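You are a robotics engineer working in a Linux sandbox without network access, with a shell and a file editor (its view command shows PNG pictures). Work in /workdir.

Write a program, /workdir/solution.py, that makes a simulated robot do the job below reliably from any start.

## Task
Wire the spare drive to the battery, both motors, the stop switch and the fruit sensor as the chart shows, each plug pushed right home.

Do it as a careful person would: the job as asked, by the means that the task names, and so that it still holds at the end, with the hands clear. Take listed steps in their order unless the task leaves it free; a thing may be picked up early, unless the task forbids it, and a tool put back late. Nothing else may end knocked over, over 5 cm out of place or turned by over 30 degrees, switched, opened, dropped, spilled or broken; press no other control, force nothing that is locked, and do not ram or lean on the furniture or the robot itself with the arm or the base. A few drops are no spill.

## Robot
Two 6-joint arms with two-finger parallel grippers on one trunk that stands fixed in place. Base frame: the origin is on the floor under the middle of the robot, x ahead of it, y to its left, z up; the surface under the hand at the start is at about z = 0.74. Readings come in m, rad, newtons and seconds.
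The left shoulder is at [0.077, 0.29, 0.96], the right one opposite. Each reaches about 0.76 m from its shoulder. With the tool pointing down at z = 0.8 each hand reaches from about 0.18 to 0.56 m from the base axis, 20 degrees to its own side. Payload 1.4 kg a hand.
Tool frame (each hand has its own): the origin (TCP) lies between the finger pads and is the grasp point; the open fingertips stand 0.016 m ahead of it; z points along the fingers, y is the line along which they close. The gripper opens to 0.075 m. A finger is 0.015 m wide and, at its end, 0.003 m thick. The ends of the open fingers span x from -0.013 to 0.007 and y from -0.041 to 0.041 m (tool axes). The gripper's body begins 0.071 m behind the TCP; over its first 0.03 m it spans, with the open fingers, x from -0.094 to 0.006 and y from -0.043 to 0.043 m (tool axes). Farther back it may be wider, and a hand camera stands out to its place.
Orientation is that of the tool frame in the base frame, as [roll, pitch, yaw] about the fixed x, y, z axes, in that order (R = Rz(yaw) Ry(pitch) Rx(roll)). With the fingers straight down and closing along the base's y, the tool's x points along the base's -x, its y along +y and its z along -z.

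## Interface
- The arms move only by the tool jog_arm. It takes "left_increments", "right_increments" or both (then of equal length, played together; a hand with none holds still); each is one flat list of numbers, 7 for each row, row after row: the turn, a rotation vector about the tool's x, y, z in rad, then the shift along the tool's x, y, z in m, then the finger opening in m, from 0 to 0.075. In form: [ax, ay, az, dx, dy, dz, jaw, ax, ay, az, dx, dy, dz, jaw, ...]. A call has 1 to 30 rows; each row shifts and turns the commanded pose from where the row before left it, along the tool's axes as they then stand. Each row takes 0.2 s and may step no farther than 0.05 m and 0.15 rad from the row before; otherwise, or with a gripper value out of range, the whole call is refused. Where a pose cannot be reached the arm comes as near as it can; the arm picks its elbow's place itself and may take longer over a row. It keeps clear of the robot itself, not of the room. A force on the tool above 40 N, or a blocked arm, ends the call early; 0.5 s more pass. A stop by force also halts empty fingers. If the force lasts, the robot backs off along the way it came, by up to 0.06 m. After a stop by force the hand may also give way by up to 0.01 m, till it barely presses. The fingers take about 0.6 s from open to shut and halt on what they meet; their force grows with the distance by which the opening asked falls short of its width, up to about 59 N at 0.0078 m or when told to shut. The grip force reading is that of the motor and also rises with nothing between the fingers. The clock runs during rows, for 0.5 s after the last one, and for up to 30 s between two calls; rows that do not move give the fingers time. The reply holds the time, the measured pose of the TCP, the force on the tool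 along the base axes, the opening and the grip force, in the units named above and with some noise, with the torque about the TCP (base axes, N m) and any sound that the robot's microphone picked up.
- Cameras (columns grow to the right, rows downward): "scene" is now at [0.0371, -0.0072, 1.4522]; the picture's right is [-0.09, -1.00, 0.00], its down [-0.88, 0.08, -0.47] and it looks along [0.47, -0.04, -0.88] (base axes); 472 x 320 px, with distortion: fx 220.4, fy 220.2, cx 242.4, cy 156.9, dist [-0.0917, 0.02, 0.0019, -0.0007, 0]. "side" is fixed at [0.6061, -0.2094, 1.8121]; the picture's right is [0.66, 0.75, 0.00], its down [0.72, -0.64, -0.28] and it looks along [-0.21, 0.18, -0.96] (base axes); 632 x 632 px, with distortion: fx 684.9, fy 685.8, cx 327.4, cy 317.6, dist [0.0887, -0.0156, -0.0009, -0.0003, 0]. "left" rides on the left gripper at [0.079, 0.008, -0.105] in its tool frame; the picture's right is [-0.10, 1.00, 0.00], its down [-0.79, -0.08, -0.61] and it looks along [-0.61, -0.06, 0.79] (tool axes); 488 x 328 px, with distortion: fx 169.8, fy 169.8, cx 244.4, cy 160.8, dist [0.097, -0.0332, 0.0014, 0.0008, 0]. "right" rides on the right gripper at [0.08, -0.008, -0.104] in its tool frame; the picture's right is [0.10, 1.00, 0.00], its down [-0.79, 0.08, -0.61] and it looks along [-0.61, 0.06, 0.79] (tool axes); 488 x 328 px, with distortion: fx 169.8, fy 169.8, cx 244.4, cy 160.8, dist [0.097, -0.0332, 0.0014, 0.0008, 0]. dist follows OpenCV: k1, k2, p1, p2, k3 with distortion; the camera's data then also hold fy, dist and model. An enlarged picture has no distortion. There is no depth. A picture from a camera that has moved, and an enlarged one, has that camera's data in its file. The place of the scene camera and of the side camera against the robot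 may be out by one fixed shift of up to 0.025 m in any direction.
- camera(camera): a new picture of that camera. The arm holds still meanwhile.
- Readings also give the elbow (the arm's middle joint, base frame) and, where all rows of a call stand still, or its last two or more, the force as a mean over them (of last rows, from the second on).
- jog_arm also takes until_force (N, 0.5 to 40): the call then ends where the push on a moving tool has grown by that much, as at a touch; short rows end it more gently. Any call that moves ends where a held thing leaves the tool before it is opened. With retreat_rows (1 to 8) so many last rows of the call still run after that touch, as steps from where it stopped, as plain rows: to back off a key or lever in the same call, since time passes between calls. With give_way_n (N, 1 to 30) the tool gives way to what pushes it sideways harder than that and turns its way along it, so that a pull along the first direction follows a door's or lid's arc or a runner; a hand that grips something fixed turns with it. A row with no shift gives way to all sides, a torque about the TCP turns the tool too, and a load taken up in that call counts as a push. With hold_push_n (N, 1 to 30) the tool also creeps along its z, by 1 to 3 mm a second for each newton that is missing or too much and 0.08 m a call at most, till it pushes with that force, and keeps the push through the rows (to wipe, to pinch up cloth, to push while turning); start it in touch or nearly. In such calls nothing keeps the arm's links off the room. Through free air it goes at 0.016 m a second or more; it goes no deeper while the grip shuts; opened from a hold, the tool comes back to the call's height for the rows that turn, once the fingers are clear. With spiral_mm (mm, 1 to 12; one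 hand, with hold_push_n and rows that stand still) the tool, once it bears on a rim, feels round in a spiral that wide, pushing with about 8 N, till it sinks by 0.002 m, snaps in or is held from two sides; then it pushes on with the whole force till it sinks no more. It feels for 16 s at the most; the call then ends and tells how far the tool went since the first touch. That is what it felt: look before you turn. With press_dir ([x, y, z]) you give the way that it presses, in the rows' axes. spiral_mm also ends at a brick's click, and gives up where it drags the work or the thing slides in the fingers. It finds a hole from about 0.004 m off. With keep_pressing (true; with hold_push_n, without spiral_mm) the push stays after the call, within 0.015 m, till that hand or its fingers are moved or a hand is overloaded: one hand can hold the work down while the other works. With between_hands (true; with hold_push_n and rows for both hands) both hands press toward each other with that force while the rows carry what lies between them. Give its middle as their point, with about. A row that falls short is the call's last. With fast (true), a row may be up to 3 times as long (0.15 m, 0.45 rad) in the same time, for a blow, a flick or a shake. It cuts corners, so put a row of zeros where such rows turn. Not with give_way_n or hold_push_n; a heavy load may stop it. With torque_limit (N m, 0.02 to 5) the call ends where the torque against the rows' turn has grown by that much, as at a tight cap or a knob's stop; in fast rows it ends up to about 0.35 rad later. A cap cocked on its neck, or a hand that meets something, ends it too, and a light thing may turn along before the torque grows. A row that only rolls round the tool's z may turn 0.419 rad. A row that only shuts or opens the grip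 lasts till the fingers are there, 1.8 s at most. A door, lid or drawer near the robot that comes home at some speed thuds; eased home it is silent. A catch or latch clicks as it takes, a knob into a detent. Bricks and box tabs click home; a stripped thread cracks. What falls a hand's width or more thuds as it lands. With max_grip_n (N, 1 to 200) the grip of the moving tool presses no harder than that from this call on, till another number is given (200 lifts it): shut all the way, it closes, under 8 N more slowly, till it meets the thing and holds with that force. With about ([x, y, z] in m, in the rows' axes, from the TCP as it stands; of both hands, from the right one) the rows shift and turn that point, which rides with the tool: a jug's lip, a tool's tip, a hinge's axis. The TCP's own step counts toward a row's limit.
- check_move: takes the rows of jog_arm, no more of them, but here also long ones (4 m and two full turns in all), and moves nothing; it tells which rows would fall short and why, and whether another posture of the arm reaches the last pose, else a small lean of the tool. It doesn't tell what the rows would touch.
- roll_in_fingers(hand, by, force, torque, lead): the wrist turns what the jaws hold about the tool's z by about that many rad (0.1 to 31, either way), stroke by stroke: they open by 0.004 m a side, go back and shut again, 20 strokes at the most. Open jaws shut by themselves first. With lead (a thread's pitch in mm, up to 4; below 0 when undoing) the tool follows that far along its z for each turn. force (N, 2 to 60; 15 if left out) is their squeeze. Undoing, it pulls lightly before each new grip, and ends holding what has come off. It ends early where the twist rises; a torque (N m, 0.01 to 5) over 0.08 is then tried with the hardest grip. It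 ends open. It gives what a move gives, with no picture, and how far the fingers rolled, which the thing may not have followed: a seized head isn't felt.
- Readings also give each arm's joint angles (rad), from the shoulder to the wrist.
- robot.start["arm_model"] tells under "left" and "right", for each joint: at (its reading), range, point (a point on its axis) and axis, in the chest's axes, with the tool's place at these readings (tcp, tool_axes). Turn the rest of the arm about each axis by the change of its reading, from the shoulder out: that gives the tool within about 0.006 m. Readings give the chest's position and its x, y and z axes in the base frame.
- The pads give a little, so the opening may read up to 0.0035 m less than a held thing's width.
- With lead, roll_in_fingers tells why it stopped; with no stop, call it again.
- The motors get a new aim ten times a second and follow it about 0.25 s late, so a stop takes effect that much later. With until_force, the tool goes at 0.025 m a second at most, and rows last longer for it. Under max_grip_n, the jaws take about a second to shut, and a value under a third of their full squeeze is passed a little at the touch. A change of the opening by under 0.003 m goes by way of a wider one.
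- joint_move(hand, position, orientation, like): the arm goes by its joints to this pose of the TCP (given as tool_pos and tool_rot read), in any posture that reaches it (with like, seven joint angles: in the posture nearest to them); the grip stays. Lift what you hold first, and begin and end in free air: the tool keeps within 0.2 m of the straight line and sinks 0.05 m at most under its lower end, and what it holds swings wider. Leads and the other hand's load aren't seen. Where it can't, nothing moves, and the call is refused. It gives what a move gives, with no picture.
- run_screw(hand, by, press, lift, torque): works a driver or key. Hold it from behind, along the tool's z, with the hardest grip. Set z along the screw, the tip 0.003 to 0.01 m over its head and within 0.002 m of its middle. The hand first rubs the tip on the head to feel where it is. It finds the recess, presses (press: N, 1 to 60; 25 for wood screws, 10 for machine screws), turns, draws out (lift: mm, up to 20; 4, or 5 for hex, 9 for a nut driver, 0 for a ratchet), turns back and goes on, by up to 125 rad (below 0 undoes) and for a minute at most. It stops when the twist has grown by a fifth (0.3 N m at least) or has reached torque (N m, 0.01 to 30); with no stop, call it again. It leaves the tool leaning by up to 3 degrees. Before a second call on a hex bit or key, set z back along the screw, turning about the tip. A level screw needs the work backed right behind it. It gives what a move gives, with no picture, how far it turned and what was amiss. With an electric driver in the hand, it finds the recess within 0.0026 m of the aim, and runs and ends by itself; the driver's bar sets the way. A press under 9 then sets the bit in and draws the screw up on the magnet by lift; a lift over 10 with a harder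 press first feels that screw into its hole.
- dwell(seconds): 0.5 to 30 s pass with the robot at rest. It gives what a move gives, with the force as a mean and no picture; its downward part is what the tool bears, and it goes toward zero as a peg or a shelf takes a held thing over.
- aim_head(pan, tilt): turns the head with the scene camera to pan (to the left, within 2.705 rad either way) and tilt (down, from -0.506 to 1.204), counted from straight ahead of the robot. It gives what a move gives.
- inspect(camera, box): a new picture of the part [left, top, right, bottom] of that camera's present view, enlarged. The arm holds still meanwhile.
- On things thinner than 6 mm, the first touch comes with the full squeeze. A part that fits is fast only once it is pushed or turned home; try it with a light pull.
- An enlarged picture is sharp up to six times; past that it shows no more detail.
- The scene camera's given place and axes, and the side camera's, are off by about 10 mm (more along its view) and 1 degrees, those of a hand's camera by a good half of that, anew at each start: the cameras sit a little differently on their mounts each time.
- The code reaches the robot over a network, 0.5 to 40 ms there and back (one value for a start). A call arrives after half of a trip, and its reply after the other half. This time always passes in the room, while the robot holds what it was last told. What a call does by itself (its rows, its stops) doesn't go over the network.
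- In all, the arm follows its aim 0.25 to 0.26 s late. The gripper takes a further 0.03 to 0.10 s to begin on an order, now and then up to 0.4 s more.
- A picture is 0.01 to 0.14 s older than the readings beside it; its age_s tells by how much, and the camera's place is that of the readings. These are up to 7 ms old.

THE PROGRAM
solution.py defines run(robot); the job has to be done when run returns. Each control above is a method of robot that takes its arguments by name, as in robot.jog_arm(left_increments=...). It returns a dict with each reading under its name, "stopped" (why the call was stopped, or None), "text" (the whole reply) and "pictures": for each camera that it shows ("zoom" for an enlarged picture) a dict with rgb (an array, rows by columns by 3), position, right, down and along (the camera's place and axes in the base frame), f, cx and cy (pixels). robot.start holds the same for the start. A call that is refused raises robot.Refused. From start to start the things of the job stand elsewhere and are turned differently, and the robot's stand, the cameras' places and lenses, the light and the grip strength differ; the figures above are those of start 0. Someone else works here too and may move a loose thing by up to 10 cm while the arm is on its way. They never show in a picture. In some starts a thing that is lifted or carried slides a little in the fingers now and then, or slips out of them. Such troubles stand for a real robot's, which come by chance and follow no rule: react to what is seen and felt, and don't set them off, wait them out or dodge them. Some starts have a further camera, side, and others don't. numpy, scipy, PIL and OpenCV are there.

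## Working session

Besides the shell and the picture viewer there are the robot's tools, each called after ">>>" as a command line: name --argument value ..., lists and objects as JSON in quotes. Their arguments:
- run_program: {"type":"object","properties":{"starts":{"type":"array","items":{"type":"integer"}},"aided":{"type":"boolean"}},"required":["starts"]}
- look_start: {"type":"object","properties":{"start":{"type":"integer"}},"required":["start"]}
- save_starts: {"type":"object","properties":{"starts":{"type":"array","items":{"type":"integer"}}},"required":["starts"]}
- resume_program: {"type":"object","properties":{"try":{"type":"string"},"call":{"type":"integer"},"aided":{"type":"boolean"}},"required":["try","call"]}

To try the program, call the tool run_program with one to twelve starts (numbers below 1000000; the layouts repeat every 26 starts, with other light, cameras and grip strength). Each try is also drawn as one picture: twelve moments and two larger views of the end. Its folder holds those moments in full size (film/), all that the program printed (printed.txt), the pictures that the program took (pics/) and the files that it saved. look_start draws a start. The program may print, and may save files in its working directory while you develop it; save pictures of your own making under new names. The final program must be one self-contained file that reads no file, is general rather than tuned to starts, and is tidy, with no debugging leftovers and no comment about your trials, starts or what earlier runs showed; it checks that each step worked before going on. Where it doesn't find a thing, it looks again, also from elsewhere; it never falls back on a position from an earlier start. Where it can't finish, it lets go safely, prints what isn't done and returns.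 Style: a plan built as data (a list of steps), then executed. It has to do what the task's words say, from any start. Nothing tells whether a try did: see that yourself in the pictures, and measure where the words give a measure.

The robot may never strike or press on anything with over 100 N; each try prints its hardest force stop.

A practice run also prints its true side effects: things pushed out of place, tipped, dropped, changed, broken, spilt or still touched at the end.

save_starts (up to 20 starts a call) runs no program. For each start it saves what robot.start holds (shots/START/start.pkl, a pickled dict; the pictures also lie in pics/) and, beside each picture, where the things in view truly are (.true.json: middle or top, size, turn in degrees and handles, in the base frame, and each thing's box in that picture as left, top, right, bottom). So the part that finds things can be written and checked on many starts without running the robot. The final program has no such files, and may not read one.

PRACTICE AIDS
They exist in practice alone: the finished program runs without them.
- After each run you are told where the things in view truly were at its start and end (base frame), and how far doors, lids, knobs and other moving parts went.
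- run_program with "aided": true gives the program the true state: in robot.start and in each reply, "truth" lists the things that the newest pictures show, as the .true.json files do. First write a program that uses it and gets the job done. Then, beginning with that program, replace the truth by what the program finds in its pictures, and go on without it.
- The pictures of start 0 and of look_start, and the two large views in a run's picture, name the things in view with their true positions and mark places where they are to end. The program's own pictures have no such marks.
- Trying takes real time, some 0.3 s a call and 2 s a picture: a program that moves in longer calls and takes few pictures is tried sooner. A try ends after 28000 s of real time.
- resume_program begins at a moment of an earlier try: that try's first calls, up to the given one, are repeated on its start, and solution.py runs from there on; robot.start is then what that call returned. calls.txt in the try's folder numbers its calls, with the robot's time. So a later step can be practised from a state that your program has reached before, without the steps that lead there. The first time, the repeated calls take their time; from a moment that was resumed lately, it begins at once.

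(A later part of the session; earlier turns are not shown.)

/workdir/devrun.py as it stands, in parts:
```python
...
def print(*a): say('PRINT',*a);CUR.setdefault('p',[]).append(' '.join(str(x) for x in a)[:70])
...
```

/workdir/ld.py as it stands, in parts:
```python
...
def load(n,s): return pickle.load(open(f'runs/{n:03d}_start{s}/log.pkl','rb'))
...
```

>>> run_program --starts '[5223,5224,5209,5202,5216,5214,5217,5211,5205,5213,5220,5201]'

```text
start 5223: the program ran to its end; ended at 714 s after 606 calls; force stops 0; side effects: none; picture: runs/041_start5223/film.png
truly, at the start (base frame, m): red lead middle [0.312, 0.074, 0.743]; red plug middle [0.28, 0.304, 0.748], turned 145.0 degrees; red plug middle [0.343, -0.157, 0.748], turned 61.0 degrees; blue lead middle [0.428, -0.156, 0.743]; blue plug middle [0.447, 0.076, 0.748], turned 46.0 degrees; blue plug middle [0.405, -0.388, 0.748], turned 116.0 degrees; yellow lead middle [0.305, -0.315, 0.743]; yellow plug middle [0.281, -0.084, 0.748], turned 116.0 degrees; yellow plug middle [0.329, -0.547, 0.748], turned 153.0 degrees; white lead middle [0.383, -0.296, 0.743]; white plug middle [0.361, -0.064, 0.748], turned 88.0 degrees; white plug middle [0.405, -0.528, 0.748], turned 57.0 degrees; green lead middle [0.396, 0.08, 0.743]; green plug middle [0.381, 0.312, 0.748], turned 87.0 degrees; green plug middle [0.41, -0.152, 0.748], turned 88.0 degrees; wiring chart middle [0.717, -0.197, 0.873], turned -89.0 degrees
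truly, at the end (base frame, m): red lead middle [0.358, 0.114, 0.759]; red plug middle [0.469, 0.22, 0.781], turned 170.0 degrees; red plug middle [0.469, 0.001, 0.78], turned 91.0 degrees; blue lead middle [0.349, 0.021, 0.761]; blue plug middle [0.469, 0.099, 0.78], turned -93.0 degrees; blue plug middle [0.469, -0.049, 0.78], turned 88.0 degrees; yellow lead middle [0.355, -0.201, 0.759]; yellow plug middle [0.469, -0.101, 0.78], turned 120.0 degrees; yellow plug middle [0.469, -0.298, 0.78], turned -37.0 degrees; white lead middle [0.36, -0.273, 0.762]; white plug middle [0.47, -0.395, 0.78], turned 90.0 degrees; white plug middle [0.469, -0.151, 0.78], turned -21.0 degrees; green lead middle [0.366, -0.342, 0.765]; green plug middle [0.469, -0.484, 0.78], turned 86.0 degrees; green plug middle [0.469, -0.201, 0.78], turned 28.0 degrees
All ten plugs are home.

start 5224: the program ran to its end; ended at 761 s after 633 calls; force stops 0; side effects: none; picture: runs/041_start5224/film.png
truly, at the start (base frame, m): red lead middle [0.309, 0.033, 0.743]; red plug middle [0.362, 0.259, 0.748], turned -102.0 degrees; red plug middle [0.263, -0.195, 0.748], turned 87.0 degrees; blue lead middle [0.442, -0.16, 0.743]; blue plug middle [0.456, 0.072, 0.748], turned 40.0 degrees; blue plug middle [0.428, -0.393, 0.748], turned 120.0 degrees; yellow lead middle [0.292, -0.208, 0.745]; yellow plug middle [0.256, 0.021, 0.748], turned -109.0 degrees; yellow plug middle [0.323, -0.438, 0.748], turned -41.0 degrees; white lead middle [0.376, -0.105, 0.743]; white plug middle [0.385, 0.127, 0.748], turned 166.0 degrees; white plug middle [0.383, -0.337, 0.748], turned -66.0 degrees; green lead middle [0.352, 0.133, 0.744]; green plug middle [0.302, 0.36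, 0.748], turned -44.0 degrees; green plug middle [0.409, -0.093, 0.748], turned -76.0 degrees
truly, at the end (base frame, m): red lead middle [0.359, 0.152, 0.76]; red plug middle [0.469, 0.049, 0.779], turned 52.0 degrees; red plug middle [0.469, 0.27, 0.78], turned 90.0 degrees; blue lead middle [0.359, 0.043, 0.758]; blue plug middle [0.469, 0.148, 0.78], turned -80.0 degrees; blue plug middle [0.469, -0.001, 0.779], turned 139.0 degrees; yellow lead middle [0.354, -0.148, 0.759]; yellow plug middle [0.469, -0.051, 0.78], turned 70.0 degrees; yellow plug middle [0.47, -0.248, 0.78], turned -90.0 degrees; white lead middle [0.359, -0.224, 0.764]; white plug middle [0.469, -0.345, 0.781], turned 90.0 degrees; white plug middle [0.469, -0.101, 0.78], turned -66.0 degrees; green lead middle [0.366, -0.292, 0.765]; green plug middle [0.469, -0.434, 0.78], turned 87.0 degrees; green plug middle [0.469, -0.151, 0.78], turned -70.0 degrees
Setback with the yellow lead: the right arm falls short.
All ten plugs are home.

start 5209: the program ran to its end; ended at 701 s after 587 calls; force stops 0; side effects: none; picture: runs/041_start5209/film.png
truly, at the start (base frame, m): red lead middle [0.282, 0.217, 0.743]; red plug middle [0.286, 0.45, 0.748], turned 88.0 degrees; red plug middle [0.281, -0.016, 0.748], turned 81.0 degrees; blue lead middle [0.423, -0.021, 0.745]; blue plug middle [0.416, 0.209, 0.748], turned -116.0 degrees; blue plug middle [0.422, -0.252, 0.748], turned -91.0 degrees; yellow lead middle [0.283, -0.121, 0.743]; yellow plug middle [0.262, 0.111, 0.748], turned 109.0 degrees; yellow plug middle [0.304, -0.352, 0.748], turned 127.0 degrees; white lead middle [0.385, -0.121, 0.743]; white plug middle [0.42, 0.106, 0.748], turned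 132.0 degrees; white plug middle [0.404, -0.351, 0.748], turned 110.0 degrees; green lead middle [0.363, 0.132, 0.743]; green plug middle [0.384, 0.364, 0.748], turned -73.0 degrees; green plug middle [0.346, -0.1, 0.748], turned -60.0 degrees; wiring chart middle [0.712, 0.076, 0.873], turned -92.0 degrees
truly, at the end (base frame, m): red lead middle [0.356, 0.258, 0.761]; red plug middle [0.469, 0.151, 0.78], turned -114.0 degrees; red plug middle [0.469, 0.37, 0.78], turned 90.0 degrees; blue lead middle [0.351, 0.177, 0.765]; blue plug middle [0.469, 0.248, 0.781], turned 90.0 degrees; blue plug middle [0.469, 0.101, 0.78], turned -101.0 degrees; yellow lead middle [0.354, -0.053, 0.759]; yellow plug middle [0.469, 0.049, 0.78], turned -53.0 degrees; yellow plug middle [0.469, -0.149, 0.78], turned -88.0 degrees; white lead middle [0.359, -0.123, 0.762]; white plug middle [0.469, -0.245, 0.78], turned 90.0 degrees; white plug middle [0.469, -0.001, 0.78], turned -110.0 degrees; green lead middle [0.367, -0.193, 0.765]; green plug middle [0.469, -0.335, 0.781], turned 90.0 degrees; green plug middle [0.469, -0.051, 0.78], turned -89.0 degrees
All ten plugs are home.

start 5202: the program ran to its end; ended at 705 s after 597 calls; force stops 0; side effects: none; picture: runs/041_start5202/film.png
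truly, at the start (base frame, m): red lead middle [0.311, 0.096, 0.743]; red plug middle [0.347, 0.326, 0.748], turned 129.0 degrees; red plug middle [0.274, -0.134, 0.748], turned 45.0 degrees; blue lead middle [0.432, -0.252, 0.743]; blue plug middle [0.428, -0.019, 0.748], turned 44.0 degrees; blue plug middle [0.436, -0.484, 0.748], turned 125.0 degrees; yellow lead middle [0.3, -0.283, 0.743]; yellow plug middle [0.3, -0.05, 0.748], turned 110.0 degrees; yellow plug middle [0.301, -0.515, 0.748], turned 147.0 degrees; white lead middle [0.367, -0.308, 0.743]; white plug middle [0.37, -0.075, 0.748], turned 81.0 degrees; white plug middle [0.363, -0.541, 0.748], turned 50.0 degrees; green lead middle [0.426, 0.071, 0.743]; green plug middle [0.449, 0.303, 0.748], turned 59.0 degrees; green plug middle [0.403, -0.16, 0.748], turned 63.0 degrees
truly, at the end (base frame, m): red lead middle [0.355, 0.111, 0.761]; red plug middle [0.468, 0.001, 0.78], turned -95.0 degrees; red plug middle [0.469, 0.22, 0.781], turned 89.0 degrees; blue lead middle [0.349, 0.024, 0.761]; blue plug middle [0.469, 0.098, 0.78], turned -91.0 degrees; blue plug middle [0.469, -0.049, 0.78], turned 84.0 degrees; yellow lead middle [0.354, -0.198, 0.76]; yellow plug middle [0.469, -0.298, 0.78], turned 90.0 degrees; yellow plug middle [0.469, -0.101, 0.78], turned -90.0 degrees; white lead middle [0.359, -0.271, 0.763]; white plug middle [0.469, -0.395, 0.781], turned 89.0 degrees; white plug middle [0.469, -0.15, 0.78], turned -41.0 degrees; green lead middle [0.366, -0.341, 0.764]; green plug middle [0.469, -0.484, 0.78], turned 86.0 degrees; green plug middle [0.469, -0.201, 0.78], turned -35.0 degrees
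Setback with the red lead: the left arm falls short.
All ten plugs are home.

start 5216: the program ran to its end; ended at 768 s after 656 calls; force stops 1, the hardest at 40 N; side effects: none; picture: runs/041_start5216/film.png
truly, at the start (base frame, m): red lead middle [0.399, 0.098, 0.743]; red plug middle [0.414, 0.33, 0.748], turned 134.0 degrees; red plug middle [0.383, -0.135, 0.748], turned 50.0 degrees; blue lead middle [0.48, -0.203, 0.743]; blue plug middle [0.478, 0.029, 0.748], turned 44.0 degrees; blue plug middle [0.484, -0.436, 0.748], turned 125.0 degrees; yellow lead middle [0.322, -0.252, 0.743]; yellow plug middle [0.331, -0.02, 0.748], turned 107.0 degrees; yellow plug middle [0.313, -0.485, 0.748], turned 145.0 degrees; white lead middle [0.394, -0.266, 0.743]; white plug middle [0.414, -0.034, 0.748], turned 77.0 degrees; white plug middle [0.373, -0.498, 0.748], turned 46.0 degrees; green lead middle [0.444, 0.164, 0.743]; green plug middle [0.43, 0.396, 0.748], turned 68.0 degrees; green plug middle [0.458, -0.069, 0.748], turned 72.0 degrees
truly, at the end (base frame, m): red lead middle [0.407, 0.16, 0.757]; red plug middle [0.519, 0.27, 0.78], turned -90.0 degrees; red plug middle [0.518, 0.051, 0.78], turned 95.0 degrees; blue lead middle [0.401, 0.061, 0.762]; blue plug middle [0.52, 0.148, 0.78], turned 126.0 degrees; blue plug middle [0.519, 0.001, 0.78], turned 87.0 degrees; yellow lead middle [0.403, -0.147, 0.76]; yellow plug middle [0.519, -0.248, 0.78], turned 90.0 degrees; yellow plug middle [0.519, -0.051, 0.78], turned -93.0 degrees; white lead middle [0.409, -0.225, 0.763]; white plug middle [0.519, -0.345, 0.781], turned 90.0 degrees; white plug middle [0.519, -0.101, 0.78], turned -71.0 degrees; green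 lead middle [0.416, -0.292, 0.764]; green plug middle [0.519, -0.434, 0.78], turned 86.0 degrees; green plug middle [0.519, -0.151, 0.78], turned -67.0 degrees
All ten plugs are home.

start 5214: the program ran to its end; ended at 2353 s after 1689 calls; force stops 1, the hardest at 40 N; side effects: none; picture: runs/041_start5214/film.png
truly, at the start (base frame, m): red lead middle [0.322, 0.192, 0.743]; red plug middle [0.309, 0.424, 0.748], turned 141.0 degrees; red plug middle [0.335, -0.041, 0.748], turned 57.0 degrees; blue lead middle [0.441, 0.055, 0.744]; blue plug middle [0.371, 0.275, 0.748], turned -149.0 degrees; blue plug middle [0.524, -0.16, 0.748], turned 29.0 degrees; yellow lead middle [0.455, -0.195, 0.744]; yellow plug middle [0.413, 0.033, 0.748], turned -119.0 degrees; yellow plug middle [0.516, -0.42, 0.748], turned 107.0 degrees; white lead middle [0.436, -0.066, 0.743]; white plug middle [0.473, 0.164, 0.748], turned -78.0 degrees; white plug middle [0.403, -0.294, 0.748], turned -95.0 degrees; green lead middle [0.401, 0.178, 0.744]; green plug middle [0.415, 0.41, 0.748], turned -168.0 degrees; green plug middle [0.389, -0.053, 0.748], turned 27.0 degrees
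truly, at the end (base frame, m): red lead middle [0.417, 0.292, 0.776]; red plug middle [0.519, 0.201, 0.78], turned -161.0 degrees; red plug middle [0.519, 0.419, 0.781], turned 144.0 degrees; blue lead middle [0.427, 0.172, 0.758]; blue plug middle [0.519, 0.298, 0.78], turned 171.0 degrees; blue plug middle [0.519, 0.149, 0.78], turned 89.0 degrees; yellow lead middle [0.424, 0.024, 0.764]; yellow plug middle [0.519, 0.099, 0.78], turned 92.0 degrees; yellow plug middle [0.519, -0.098, 0.78], turned -77.0 degrees; white lead middle [0.409, -0.074, 0.761]; white plug middle [0.519, -0.195, 0.78], turned 91.0 degrees; white plug middle [0.518, 0.049, 0.78], turned -94.0 degrees; green lead middle [0.418, -0.139, 0.767]; green plug middle [0.519, -0.285, 0.781], turned 90.0 degrees; green plug middle [0.519, 0.0, 0.781], turned 35.0 degrees
Setback with the blue lead: stopped in row 9 (left hand): the force on the tool passed its limit at 40 N (the readings are from after the stop); the commanded pose is now the measured one.
All ten plugs are home.

start 5217: the program ran to its end; ended at 828 s after 661 calls; force stops 0; side effects: none; picture: runs/041_start5217/film.png
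truly, at the start (base frame, m): red lead middle [0.352, 0.196, 0.744]; red plug middle [0.312, 0.424, 0.748], turned -166.0 degrees; red plug middle [0.413, -0.029, 0.748], turned -54.0 degrees; blue lead middle [0.499, -0.137, 0.743]; blue plug middle [0.491, 0.095, 0.748], turned 45.0 degrees; blue plug middle [0.508, -0.37, 0.748], turned 126.0 degrees; yellow lead middle [0.467, -0.032, 0.743]; yellow plug middle [0.47, 0.201, 0.748], turned 109.0 degrees; yellow plug middle [0.463, -0.265, 0.748], turned 146.0 degrees; white lead middle [0.378, -0.028, 0.743]; white plug middle [0.382, 0.205, 0.748], turned 71.0 degrees; white plug middle [0.386, -0.261, 0.748], turned 93.0 degrees; green lead middle [0.368, 0.226, 0.744]; green plug middle [0.418, 0.452, 0.748], turned -148.0 degrees; green plug middle [0.324, -0.001, 0.748], turned 59.0 degrees
truly, at the end (base frame, m): red lead middle [0.405, 0.308, 0.761]; red plug middle [0.519, 0.201, 0.78], turned -115.0 degrees; red plug middle [0.519, 0.419, 0.78], turned 91.0 degrees; blue lead middle [0.401, 0.219, 0.76]; blue plug middle [0.519, 0.151, 0.78], turned -81.0 degrees; blue plug middle [0.519, 0.298, 0.78], turned 90.0 degrees; yellow lead middle [0.425, 0.018, 0.765]; yellow plug middle [0.519, 0.099, 0.78], turned 93.0 degrees; yellow plug middle [0.519, -0.098, 0.78], turned -92.0 degrees; white lead middle [0.409, -0.073, 0.765]; white plug middle [0.519, -0.195, 0.78], turned 91.0 degrees; white plug middle [0.519, 0.05, 0.781], turned 82.0 degrees; green lead middle [0.416, -0.144, 0.766]; green plug middle [0.519, -0.001, 0.78], turned 94.0 degrees; green plug middle [0.519, -0.285, 0.781], turned -90.0 degrees
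All ten plugs are home.

start 5211: the program ran to its end; ended at 661 s after 571 calls; force stops 0; side effects: none; picture: runs/041_start5211/film.png
truly, at the start (base frame, m): red lead middle [0.33, 0.112, 0.743]; red plug middle [0.345, 0.344, 0.748], turned 134.0 degrees; red plug middle [0.314, -0.121, 0.748], turned 50.0 degrees; blue lead middle [0.472, -0.172, 0.743]; blue plug middle [0.474, 0.06, 0.748], turned 43.0 degrees; blue plug middle [0.472, -0.405, 0.748], turned 124.0 degrees; yellow lead middle [0.347, -0.12, 0.743]; yellow plug middle [0.35, 0.113, 0.748], turned 109.0 degrees; yellow plug middle [0.344, -0.353, 0.748], turned 147.0 degrees; white lead middle [0.42, -0.098, 0.743]; white plug middle [0.412, 0.135, 0.748], turned -85.0 degrees; white plug middle [0.417, -0.33, 0.748], turned 97.0 degrees; green lead middle [0.427, 0.109, 0.743]; green plug middle [0.456, 0.34, 0.748], turned 81.0 degrees; green plug middle [0.401, -0.122, 0.748], turned 96.0 degrees
truly, at the end (base frame, m): red lead middle [0.412, 0.199, 0.758]; red plug middle [0.519, 0.32, 0.78], turned -89.0 degrees; red plug middle [0.519, 0.099, 0.78], turned 86.0 degrees; blue lead middle [0.408, 0.108, 0.759]; blue plug middle [0.519, 0.049, 0.78], turned 86.0 degrees; blue plug middle [0.519, 0.198, 0.781], turned 90.0 degrees; yellow lead middle [0.404, -0.097, 0.76]; yellow plug middle [0.519, -0.198, 0.78], turned 91.0 degrees; yellow plug middle [0.52, 0.0, 0.78], turned 72.0 degrees; white lead middle [0.409, -0.175, 0.763]; white plug middle [0.519, -0.295, 0.781], turned 90.0 degrees; white plug middle [0.519, -0.051, 0.78], turned -99.0 degrees; green lead middle [0.416, -0.243, 0.765]; green plug middle [0.519, -0.385, 0.781], turned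 89.0 degrees; green plug middle [0.519, -0.101, 0.78], turned -92.0 degrees
All ten plugs are home.

start 5205: the program ran to its end; ended at 655 s after 563 calls; force stops 0; side effects: none; picture: runs/041_start5205/film.png
truly, at the start (base frame, m): red lead middle [0.348, 0.158, 0.743]; red plug middle [0.363, 0.39, 0.748], turned 134.0 degrees; red plug middle [0.332, -0.074, 0.748], turned 50.0 degrees; blue lead middle [0.496, -0.166, 0.743]; blue plug middle [0.485, 0.066, 0.748], turned 46.0 degrees; blue plug middle [0.507, -0.399, 0.748], turned 127.0 degrees; yellow lead middle [0.354, -0.166, 0.743]; yellow plug middle [0.369, 0.067, 0.748], turned 106.0 degrees; yellow plug middle [0.34, -0.398, 0.748], turned 144.0 degrees; white lead middle [0.429, -0.198, 0.743]; white plug middle [0.428, 0.035, 0.748], turned 82.0 degrees; white plug middle [0.428, -0.43, 0.748], turned 51.0 degrees; green lead middle [0.515, 0.208, 0.743]; green plug middle [0.534, 0.438, 0.748], turned 49.0 degrees; green plug middle [0.509, -0.025, 0.748], turned 62.0 degrees
truly, at the end (base frame, m): red lead middle [0.406, 0.211, 0.76]; red plug middle [0.519, 0.101, 0.78], turned -84.0 degrees; red plug middle [0.519, 0.32, 0.78], turned 90.0 degrees; blue lead middle [0.401, 0.117, 0.761]; blue plug middle [0.519, 0.05, 0.781], turned -153.0 degrees; blue plug middle [0.519, 0.199, 0.78], turned 89.0 degrees; yellow lead middle [0.404, -0.098, 0.759]; yellow plug middle [0.519, -0.198, 0.78], turned 90.0 degrees; yellow plug middle [0.519, -0.001, 0.78], turned -97.0 degrees; white lead middle [0.409, -0.176, 0.763]; white plug middle [0.519, -0.295, 0.781], turned 90.0 degrees; white plug middle [0.519, -0.051, 0.78], turned -86.0 degrees;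 green lead middle [0.417, -0.243, 0.765]; green plug middle [0.519, -0.385, 0.781], turned 90.0 degrees; green plug middle [0.519, -0.101, 0.78], turned -85.0 degrees
All ten plugs are home.

start 5213: the program ran to its end; ended at 686 s after 588 calls; force stops 0; side effects: none; picture: runs/041_start5213/film.png
truly, at the start (base frame, m): red lead middle [0.339, 0.211, 0.743]; red plug middle [0.331, 0.443, 0.748], turned 139.0 degrees; red plug middle [0.346, -0.022, 0.748], turned 55.0 degrees; blue lead middle [0.425, -0.201, 0.743]; blue plug middle [0.435, 0.032, 0.748], turned 63.0 degrees; blue plug middle [0.427, -0.434, 0.748], turned 99.0 degrees; yellow lead middle [0.355, -0.273, 0.743]; yellow plug middle [0.309, -0.045, 0.748], turned 108.0 degrees; yellow plug middle [0.4, -0.501, 0.748], turned 133.0 degrees; white lead middle [0.403, -0.111, 0.743]; white plug middle [0.421, 0.12, 0.748], turned 93.0 degrees; white plug middle [0.389, -0.344, 0.748], turned 68.0 degrees; green lead middle [0.4, 0.158, 0.743]; green plug middle [0.409, 0.391, 0.748], turned 75.0 degrees; green plug middle [0.374, -0.073, 0.748], turned 65.0 degrees
truly, at the end (base frame, m): red lead middle [0.359, 0.214, 0.758]; red plug middle [0.469, 0.32, 0.78], turned 175.0 degrees; red plug middle [0.469, 0.101, 0.78], turned 80.0 degrees; blue lead middle [0.362, 0.087, 0.76]; blue plug middle [0.469, 0.049, 0.78], turned -91.0 degrees; blue plug middle [0.469, 0.197, 0.78], turned 92.0 degrees; yellow lead middle [0.354, -0.099, 0.76]; yellow plug middle [0.469, -0.001, 0.781], turned 116.0 degrees; yellow plug middle [0.469, -0.198, 0.78], turned -89.0 degrees; white lead middle [0.359, -0.175, 0.762]; white plug middle [0.469, -0.295, 0.78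], turned 91.0 degrees; white plug middle [0.469, -0.051, 0.78], turned -85.0 degrees; green lead middle [0.367, -0.243, 0.765]; green plug middle [0.47, -0.385, 0.78], turned 90.0 degrees; green plug middle [0.469, -0.101, 0.781], turned -71.0 degrees
All ten plugs are home.

start 5220: the program ran to its end; ended at 730 s after 629 calls; force stops 0; side effects: none; picture: runs/041_start5220/film.png
truly, at the start (base frame, m): red lead middle [0.303, 0.093, 0.743]; red plug middle [0.272, 0.323, 0.748], turned -122.0 degrees; red plug middle [0.343, -0.137, 0.748], turned 141.0 degrees; blue lead middle [0.443, -0.232, 0.743]; blue plug middle [0.438, 0.001, 0.748], turned 44.0 degrees; blue plug middle [0.449, -0.464, 0.748], turned 125.0 degrees; yellow lead middle [0.339, -0.148, 0.743]; yellow plug middle [0.381, 0.08, 0.748], turned 96.0 degrees; yellow plug middle [0.323, -0.38, 0.748], turned 137.0 degrees; white lead middle [0.36, -0.255, 0.743]; white plug middle [0.37, -0.023, 0.748], turned 72.0 degrees; white plug middle [0.348, -0.488, 0.748], turned 55.0 degrees; green lead middle [0.344, 0.134, 0.744]; green plug middle [0.409, 0.357, 0.748], turned 131.0 degrees; green plug middle [0.285, -0.09, 0.748], turned -66.0 degrees; wiring chart middle [0.729, -0.09, 0.873], turned -96.0 degrees
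truly, at the end (base frame, m): red lead middle [0.36, 0.151, 0.76]; red plug middle [0.469, 0.049, 0.78], turned -86.0 degrees; red plug middle [0.469, 0.27, 0.78], turned 90.0 degrees; blue lead middle [0.351, 0.065, 0.76]; blue plug middle [0.469, -0.001, 0.78], turned -81.0 degrees; blue plug middle [0.469, 0.149, 0.78], turned 87.0 degrees; yellow lead middle [0.354, -0.148, 0.76]; yellow plug middle [0.469, -0.248, 0.78], turned 90.0 degrees; yellow plug middle [0.469, -0.051, 0.78], turned -86.0 degrees; white lead middle [0.359, -0.225, 0.763]; white plug middle [0.469, -0.345, 0.78], turned 90.0 degrees; white plug middle [0.469, -0.101, 0.78], turned -69.0 degrees; green lead middle [0.366, -0.291, 0.765]; green plug middle [0.469, -0.434, 0.78], turned 86.0 degrees; green plug middle [0.469, -0.151, 0.78], turned -68.0 degrees
All ten plugs are home.

start 5201: the program ran to its end; ended at 859 s after 742 calls; force stops 1, the hardest at 40 N; side effects: none; picture: runs/041_start5201/film.png
truly, at the start (base frame, m): red lead middle [0.313, 0.052, 0.743]; red plug middle [0.365, 0.278, 0.748], turned 89.0 degrees; red plug middle [0.261, -0.175, 0.748], turned 48.0 degrees; blue lead middle [0.363, -0.195, 0.743]; blue plug middle [0.374, 0.038, 0.748], turned 41.0 degrees; blue plug middle [0.352, -0.427, 0.748], turned 121.0 degrees; yellow lead middle [0.28, -0.224, 0.743]; yellow plug middle [0.289, 0.008, 0.748], turned 86.0 degrees; yellow plug middle [0.271, -0.457, 0.748], turned 110.0 degrees; white lead middle [0.372, -0.277, 0.743]; white plug middle [0.38, -0.044, 0.748], turned 80.0 degrees; white plug middle [0.363, -0.51, 0.748], turned 49.0 degrees; green lead middle [0.415, 0.084, 0.743]; green plug middle [0.418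, 0.316, 0.748], turned 64.0 degrees; green plug middle [0.413, -0.149, 0.748], turned 68.0 degrees
truly, at the end (base frame, m): red lead middle [0.356, 0.11, 0.76]; red plug middle [0.469, 0.001, 0.78], turned -69.0 degrees; red plug middle [0.47, 0.22, 0.78], turned 89.0 degrees; blue lead middle [0.36, -0.011, 0.762]; blue plug middle [0.469, 0.097, 0.78], turned -87.0 degrees; blue plug middle [0.469, -0.051, 0.78], turned -90.0 degrees; yellow lead middle [0.354, -0.195, 0.762]; yellow plug middle [0.469, -0.298, 0.78], turned 91.0 degrees; yellow plug middle [0.469, -0.101, 0.781], turned -41.0 degrees; white lead middle [0.358, -0.271, 0.763]; white plug middle [0.469, -0.394, 0.78], turned 88.0 degrees; white plug middle [0.469, -0.151, 0.78], turned -84.0 degrees; green lead middle [0.366, -0.346, 0.763]; green plug middle [0.469, -0.484, 0.78], turned 86.0 degrees; green plug middle [0.469, -0.201, 0.781], turned 21.0 degrees
Setback with the blue lead: the left arm falls short.
Setback with the yellow lead: the fingers did not shut on the yellow plug alone.
Setback with the yellow lead: the fingers did not shut on the yellow plug alone.
Setback with the white lead: stopped in row 1 (right hand): the force on the tool passed its limit at 40 N (the readings are from after the stop); the commanded pose is now the measured one.
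Setback with the white lead: the fingers did not shut on the white plug alone.
All ten plugs are home.
```

View /workdir/runs/041_start5214/film.png

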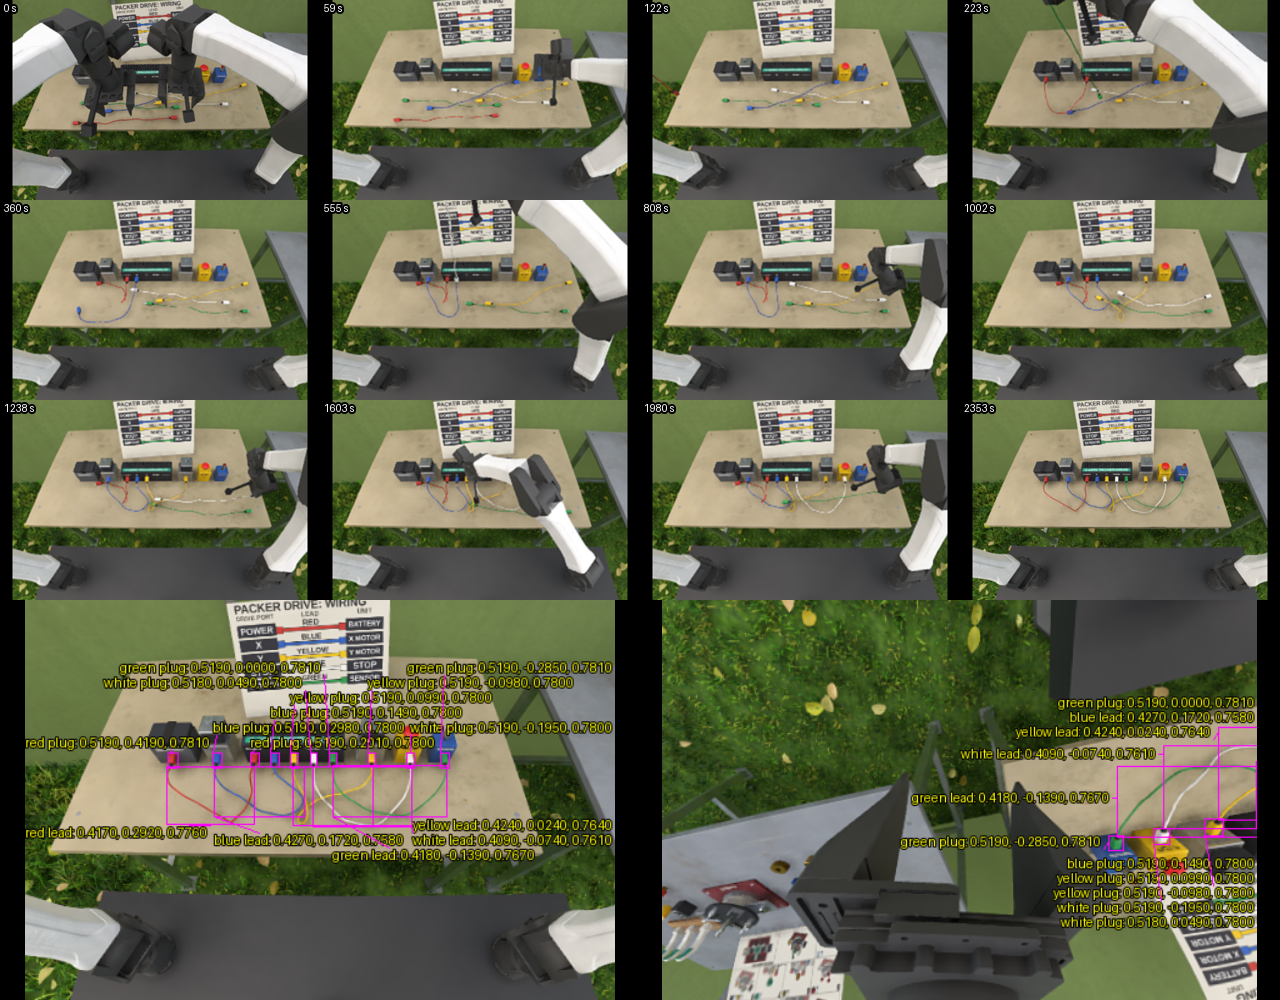

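```bash
cd /workdir; ls runs/041_start5214/ runs/041_start5214/film; ls runs/041_start5214/pics | wc -l; head -5 runs/041_start5214/calls.txt; grep -c . runs/041_start5214/calls.txt; cat runs/041_start5214/pics/$(ls runs/041_start5214/pics | grep zoom.json | tail -1); grep -v "jog_arm$\|inspect$\|check_move$" runs/041_start52{14,16,01}/calls.txt | head -20
```

```text
runs/041_start5214/:
calls.txt
film
film.png
pics
printed.txt
solution.py

runs/041_start5214/film:
00_0s.png
01_59s.png
02_122s.png
03_223s.png
04_360s.png
05_555s.png
06_808s.png
07_1002s.png
08_1238s.png
09_1603s.png
10_1980s.png
11_2353s.png
1076
1 4.8 s jog_arm
2 10.1 s jog_arm
3 11.2 s aim_head
4 11.2 s inspect
5 11.8 s inspect
1689
{"position": [0.3924, -0.2837, 0.8046], "right": [0.9877, 0.1256, -0.0932], "down": [0.1184, -0.2119, 0.9701], "along": [0.1021, -0.9692, -0.2241], "f": 802.6, "cx": 216.3, "cy": 332.0, "age_s": 0.053}runs/041_start5214/calls.txt:3 11.2 s aim_head
runs/041_start5216/calls.txt:3 8.5 s aim_head
runs/041_start5201/calls.txt:3 10.3 s aim_head
```

```bash
cd /workdir && python - <<'E'
import cv2,glob,numpy as np
fs=sorted(glob.glob('runs/041_start5214/film/*.png'))[2:]
ims=[]
for f in fs:
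    im=cv2.imread(f);h,w=im.shape[:2]
    c=im[int(h*.25):int(h*.68),int(w*.08):int(w*.9)]
    c=cv2.resize(c,(760,int(760*c.shape[0]/c.shape[1])),interpolation=cv2.INTER_CUBIC)
    cv2.putText(c,f.split('/')[-1],(5,15),0,.5,(255,255,255),1);ims.append(c)
print(im.shape)
cv2.imwrite('v/a.png',np.vstack([np.hstack(ims[i:i+2]) for i in range(0,10,2)]))
E
python - <<'E'
import glob,json
fs=sorted(glob.glob('/workdir/runs/041_start5214/pics/*_zoom.json'),key=lambda f:int(f.split('/')[-1].split('_')[0]))
print(len(fs),fs[-1])
E
```

```text
(400, 640, 3)
534 /workdir/runs/041_start5214/pics/1758_zoom.json
```

View /workdir/v/a.png

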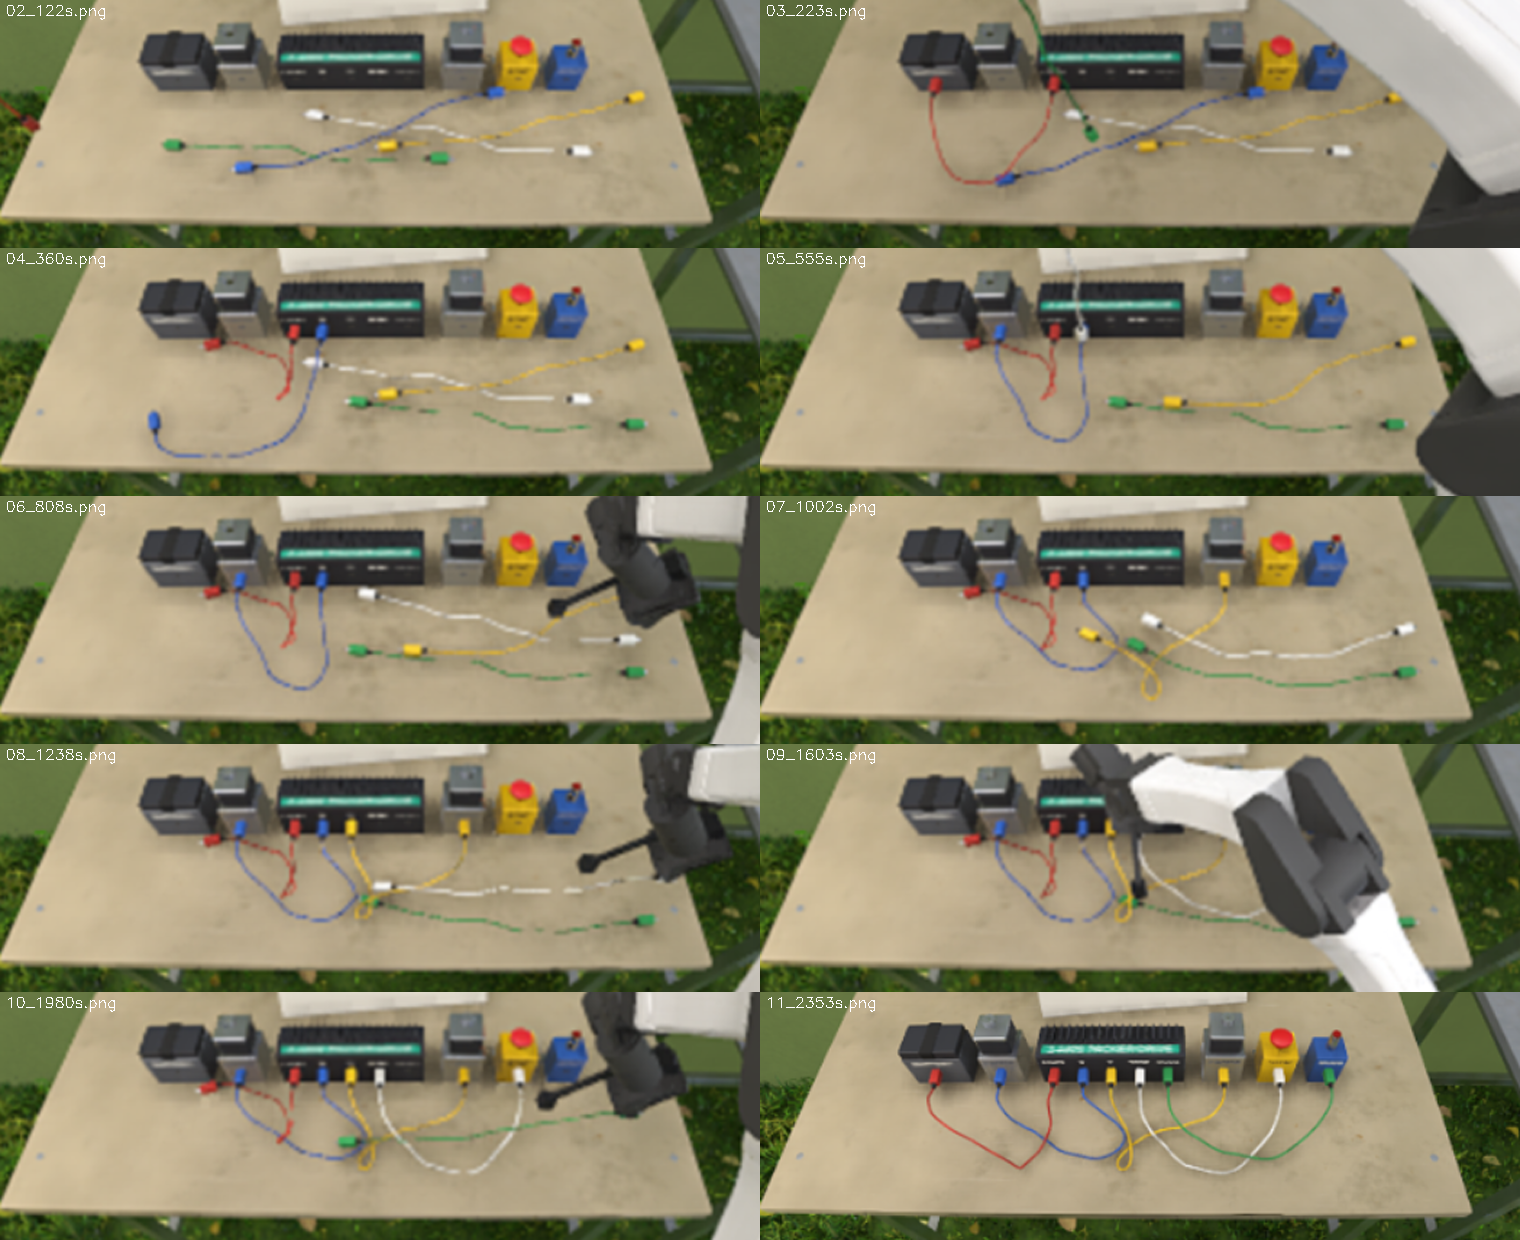

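```bash
cd /workdir && awk '$2>225 && $2<330' runs/041_start5214/calls.txt | awk '{printf "%s:%s:%s ",$1,$2,substr($4,1,3)}'; echo; python - <<'E'
import glob,json
fs=sorted(glob.glob('/workdir/runs/041_start5214/pics/*_zoom.json'),key=lambda f:int(f.split('/')[-1].split('_')[0]))
for f in fs:
    n=int(f.split('/')[-1].split('_')[0])
    if 195<n<330: j=json.load(open(f));print(n,j['position'],round(j['f']),end=' | ')
E
cat t47.py
```

```text
195:225.3:jog 196:232.1:jog 197:233.4:jog 198:234.6:jog 199:237.3:jog 200:238.6:jog 201:240.0:jog 202:246.5:jog 203:246.6:ins 204:246.6:ins 205:246.6:ins 206:246.6:ins 207:247.7:che 208:247.8:che 209:247.9:che 210:248.2:che 211:248.2:che 212:248.2:che 213:254.2:jog 214:254.2:ins 215:256.4:jog 216:256.4:ins 217:258.1:jog 218:259.2:jog 219:260.4:jog 220:260.4:ins 221:262.0:jog 222:263.2:jog 223:264.3:jog 224:265.4:jog 225:266.6:jog 226:267.9:jog 227:269.8:jog 228:272.1:jog 229:273.3:jog 230:274.4:jog 231:275.5:jog 232:282.1:jog 233:282.8:jog 234:284.9:jog 235:286.1:jog 236:287.2:jog 237:288.3:jog 238:289.5:jog 239:290.6:jog 240:291.9:jog 241:293.3:jog 242:299.8:jog 243:301.8:jog 244:301.8:ins 245:301.8:ins 246:301.8:ins 247:301.9:ins 248:302.0:ins 249:302.2:ins 250:302.4:ins 251:303.3:che 252:303.3:che 253:303.4:che 254:303.7:che 255:303.7:che 256:303.7:che 257:310.3:jog 258:311.2:jog 259:311.2:ins 260:313.5:jog 261:313.5:ins 262:315.1:jog 263:316.3:jog 264:316.3:ins 265:317.9:jog 266:319.3:jog 267:321.2:jog 268:327.8:jog 
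205 [0.3151, 0.0646, 0.8558] 472 | 207 [0.3169, 0.0581, 0.8183] 734 | 211 [0.313, 0.0605, 0.8058] 806 | 230 [0.0404, -0.0001, 1.4546] 752 | 231 [0.0404, -0.0001, 1.4546] 792 | 232 [0.0404, -0.0001, 1.4546] 776 | 233 [0.0404, -0.0001, 1.4546] 734 | 242 [0.2882, 0.1406, 0.8391] 368 | 244 [0.2943, 0.1457, 0.8118] 618 | 248 [0.3004, 0.1446, 0.7981] 669 | 275 [0.0404, -0.0001, 1.4546] 752 | 276 [0.0404, -0.0001, 1.4546] 792 | 277 [0.0404, -0.0001, 1.4546] 776 | 278 [0.0404, -0.0001, 1.4546] 734 | 279 [0.0404, -0.0001, 1.4546] 1482 | 280 [0.0404, -0.0001, 1.4546] 1484 | 281 [0.0404, -0.0001, 1.4546] 1405 | 290 [0.4182, -0.0084, 0.8559] 409 | 292 [0.4215, -0.0102, 0.8172] 644 | 296 [0.4199, -0.0142, 0.803] 683 | 304 [0.3163, 0.1612, 0.8538] 697 | 306 [0.3537, 0.1625, 0.8221] 163 | 307 [0.3537, 0.1625, 0.8221] 515 | 311 [0.3687, 0.1633, 0.8185] 712 | 312 [0.3687, 0.1633, 0.8185] 163 | 316 [0.377, 0.1622, 0.8176] 163 | 318 [0.3802, 0.1631, 0.8194] 163 | 325 [0.0404, -0.0001, 1.4546] 752 | 326 [0.0404, -0.0001, 1.4546] 792 | 327 [0.0404, -0.0001, 1.4546] 776 | 328 [0.0404, -0.0001, 1.4546] 734 | 329 [0.0404, -0.0001, 1.4546] 1482 | from t19 import *
import re
old={};exec(''.join(open(f).read() for f in sorted(glob.glob('/workdir/src_v6/[a-h]_*.py'))),old)
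n=0;worst=[]
def sm2(m): return m and '%s %s %s y%d g%.1f %s'%(m.action,m.hand.side,m.plug.colour,m.plug.pose[1,3]*1e3,m.grasp.cost,m.hoist and (np.r_[m.hoist.draw,m.hoist.foot[1]]*1e3).round().astype(int))
for run in map(int,sys.argv[1:]):
  for s in starts(run):
    L=load(run,s);h=[e for e in L if e['k']=='hands'][0];hs=mkhands(run,s,h)
    T=open('runs/%03d_start%d/log.txt'%(run,s)).read().split('\n');lifted=[]
    for e in [e for e in L if e['k']=='survey']:
        mv=[t for t in T[e['n']:e['n']+2] if 'MOVE' in t]
        if not mv: continue
        w=mv[0].split();action,side,colour=w[4:7];sv=mksurvey(e)
        P=Planner(hs,sv,list(lifted),[]);O=old['Planner'](hs,sv,list(lifted),[]);lifted.append(colour)
        if mv[0].endswith('None'): continue
        n+=1;f='wiring' if action=='insert' or colour in('blue','red') else 'fetching'
        m=getattr(P,f)(colour);o=getattr(O,f)(colour)
        if (m is None)!=(o is None) or m and (m.plug is not o.plug or m.hand is not o.hand or abs(m.hoist.foot[1]-o.hoist.foot[1])>.035 or m.hoist.drags):
            print(run,s,e['n'],sm2(o),'=>',sm2(m),m and m.hoist.drags or '')
        if m:
            d=dry(m);v=np.array([[float(x) for x in re.findall(r'[\d.]+',t)] for t in d]).max(axis=0)
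            if v[0]>12 or v[2]>.35: print('    dry',run,s,e['n'],sm2(m),d)
print(n)
```

```bash
cd /workdir && python - <<'E'
import cv2,numpy as np
ims=[cv2.resize(cv2.imread('runs/041_start5214/pics/%03d_zoom.png'%n),(610,410),interpolation=cv2.INTER_CUBIC) for n in (232,242,244,248,277,278)]
cv2.imwrite('v/a.png',np.vstack([np.hstack(ims[i:i+2]) for i in range(0,6,2)]))
E
```

```text
(no output)
```

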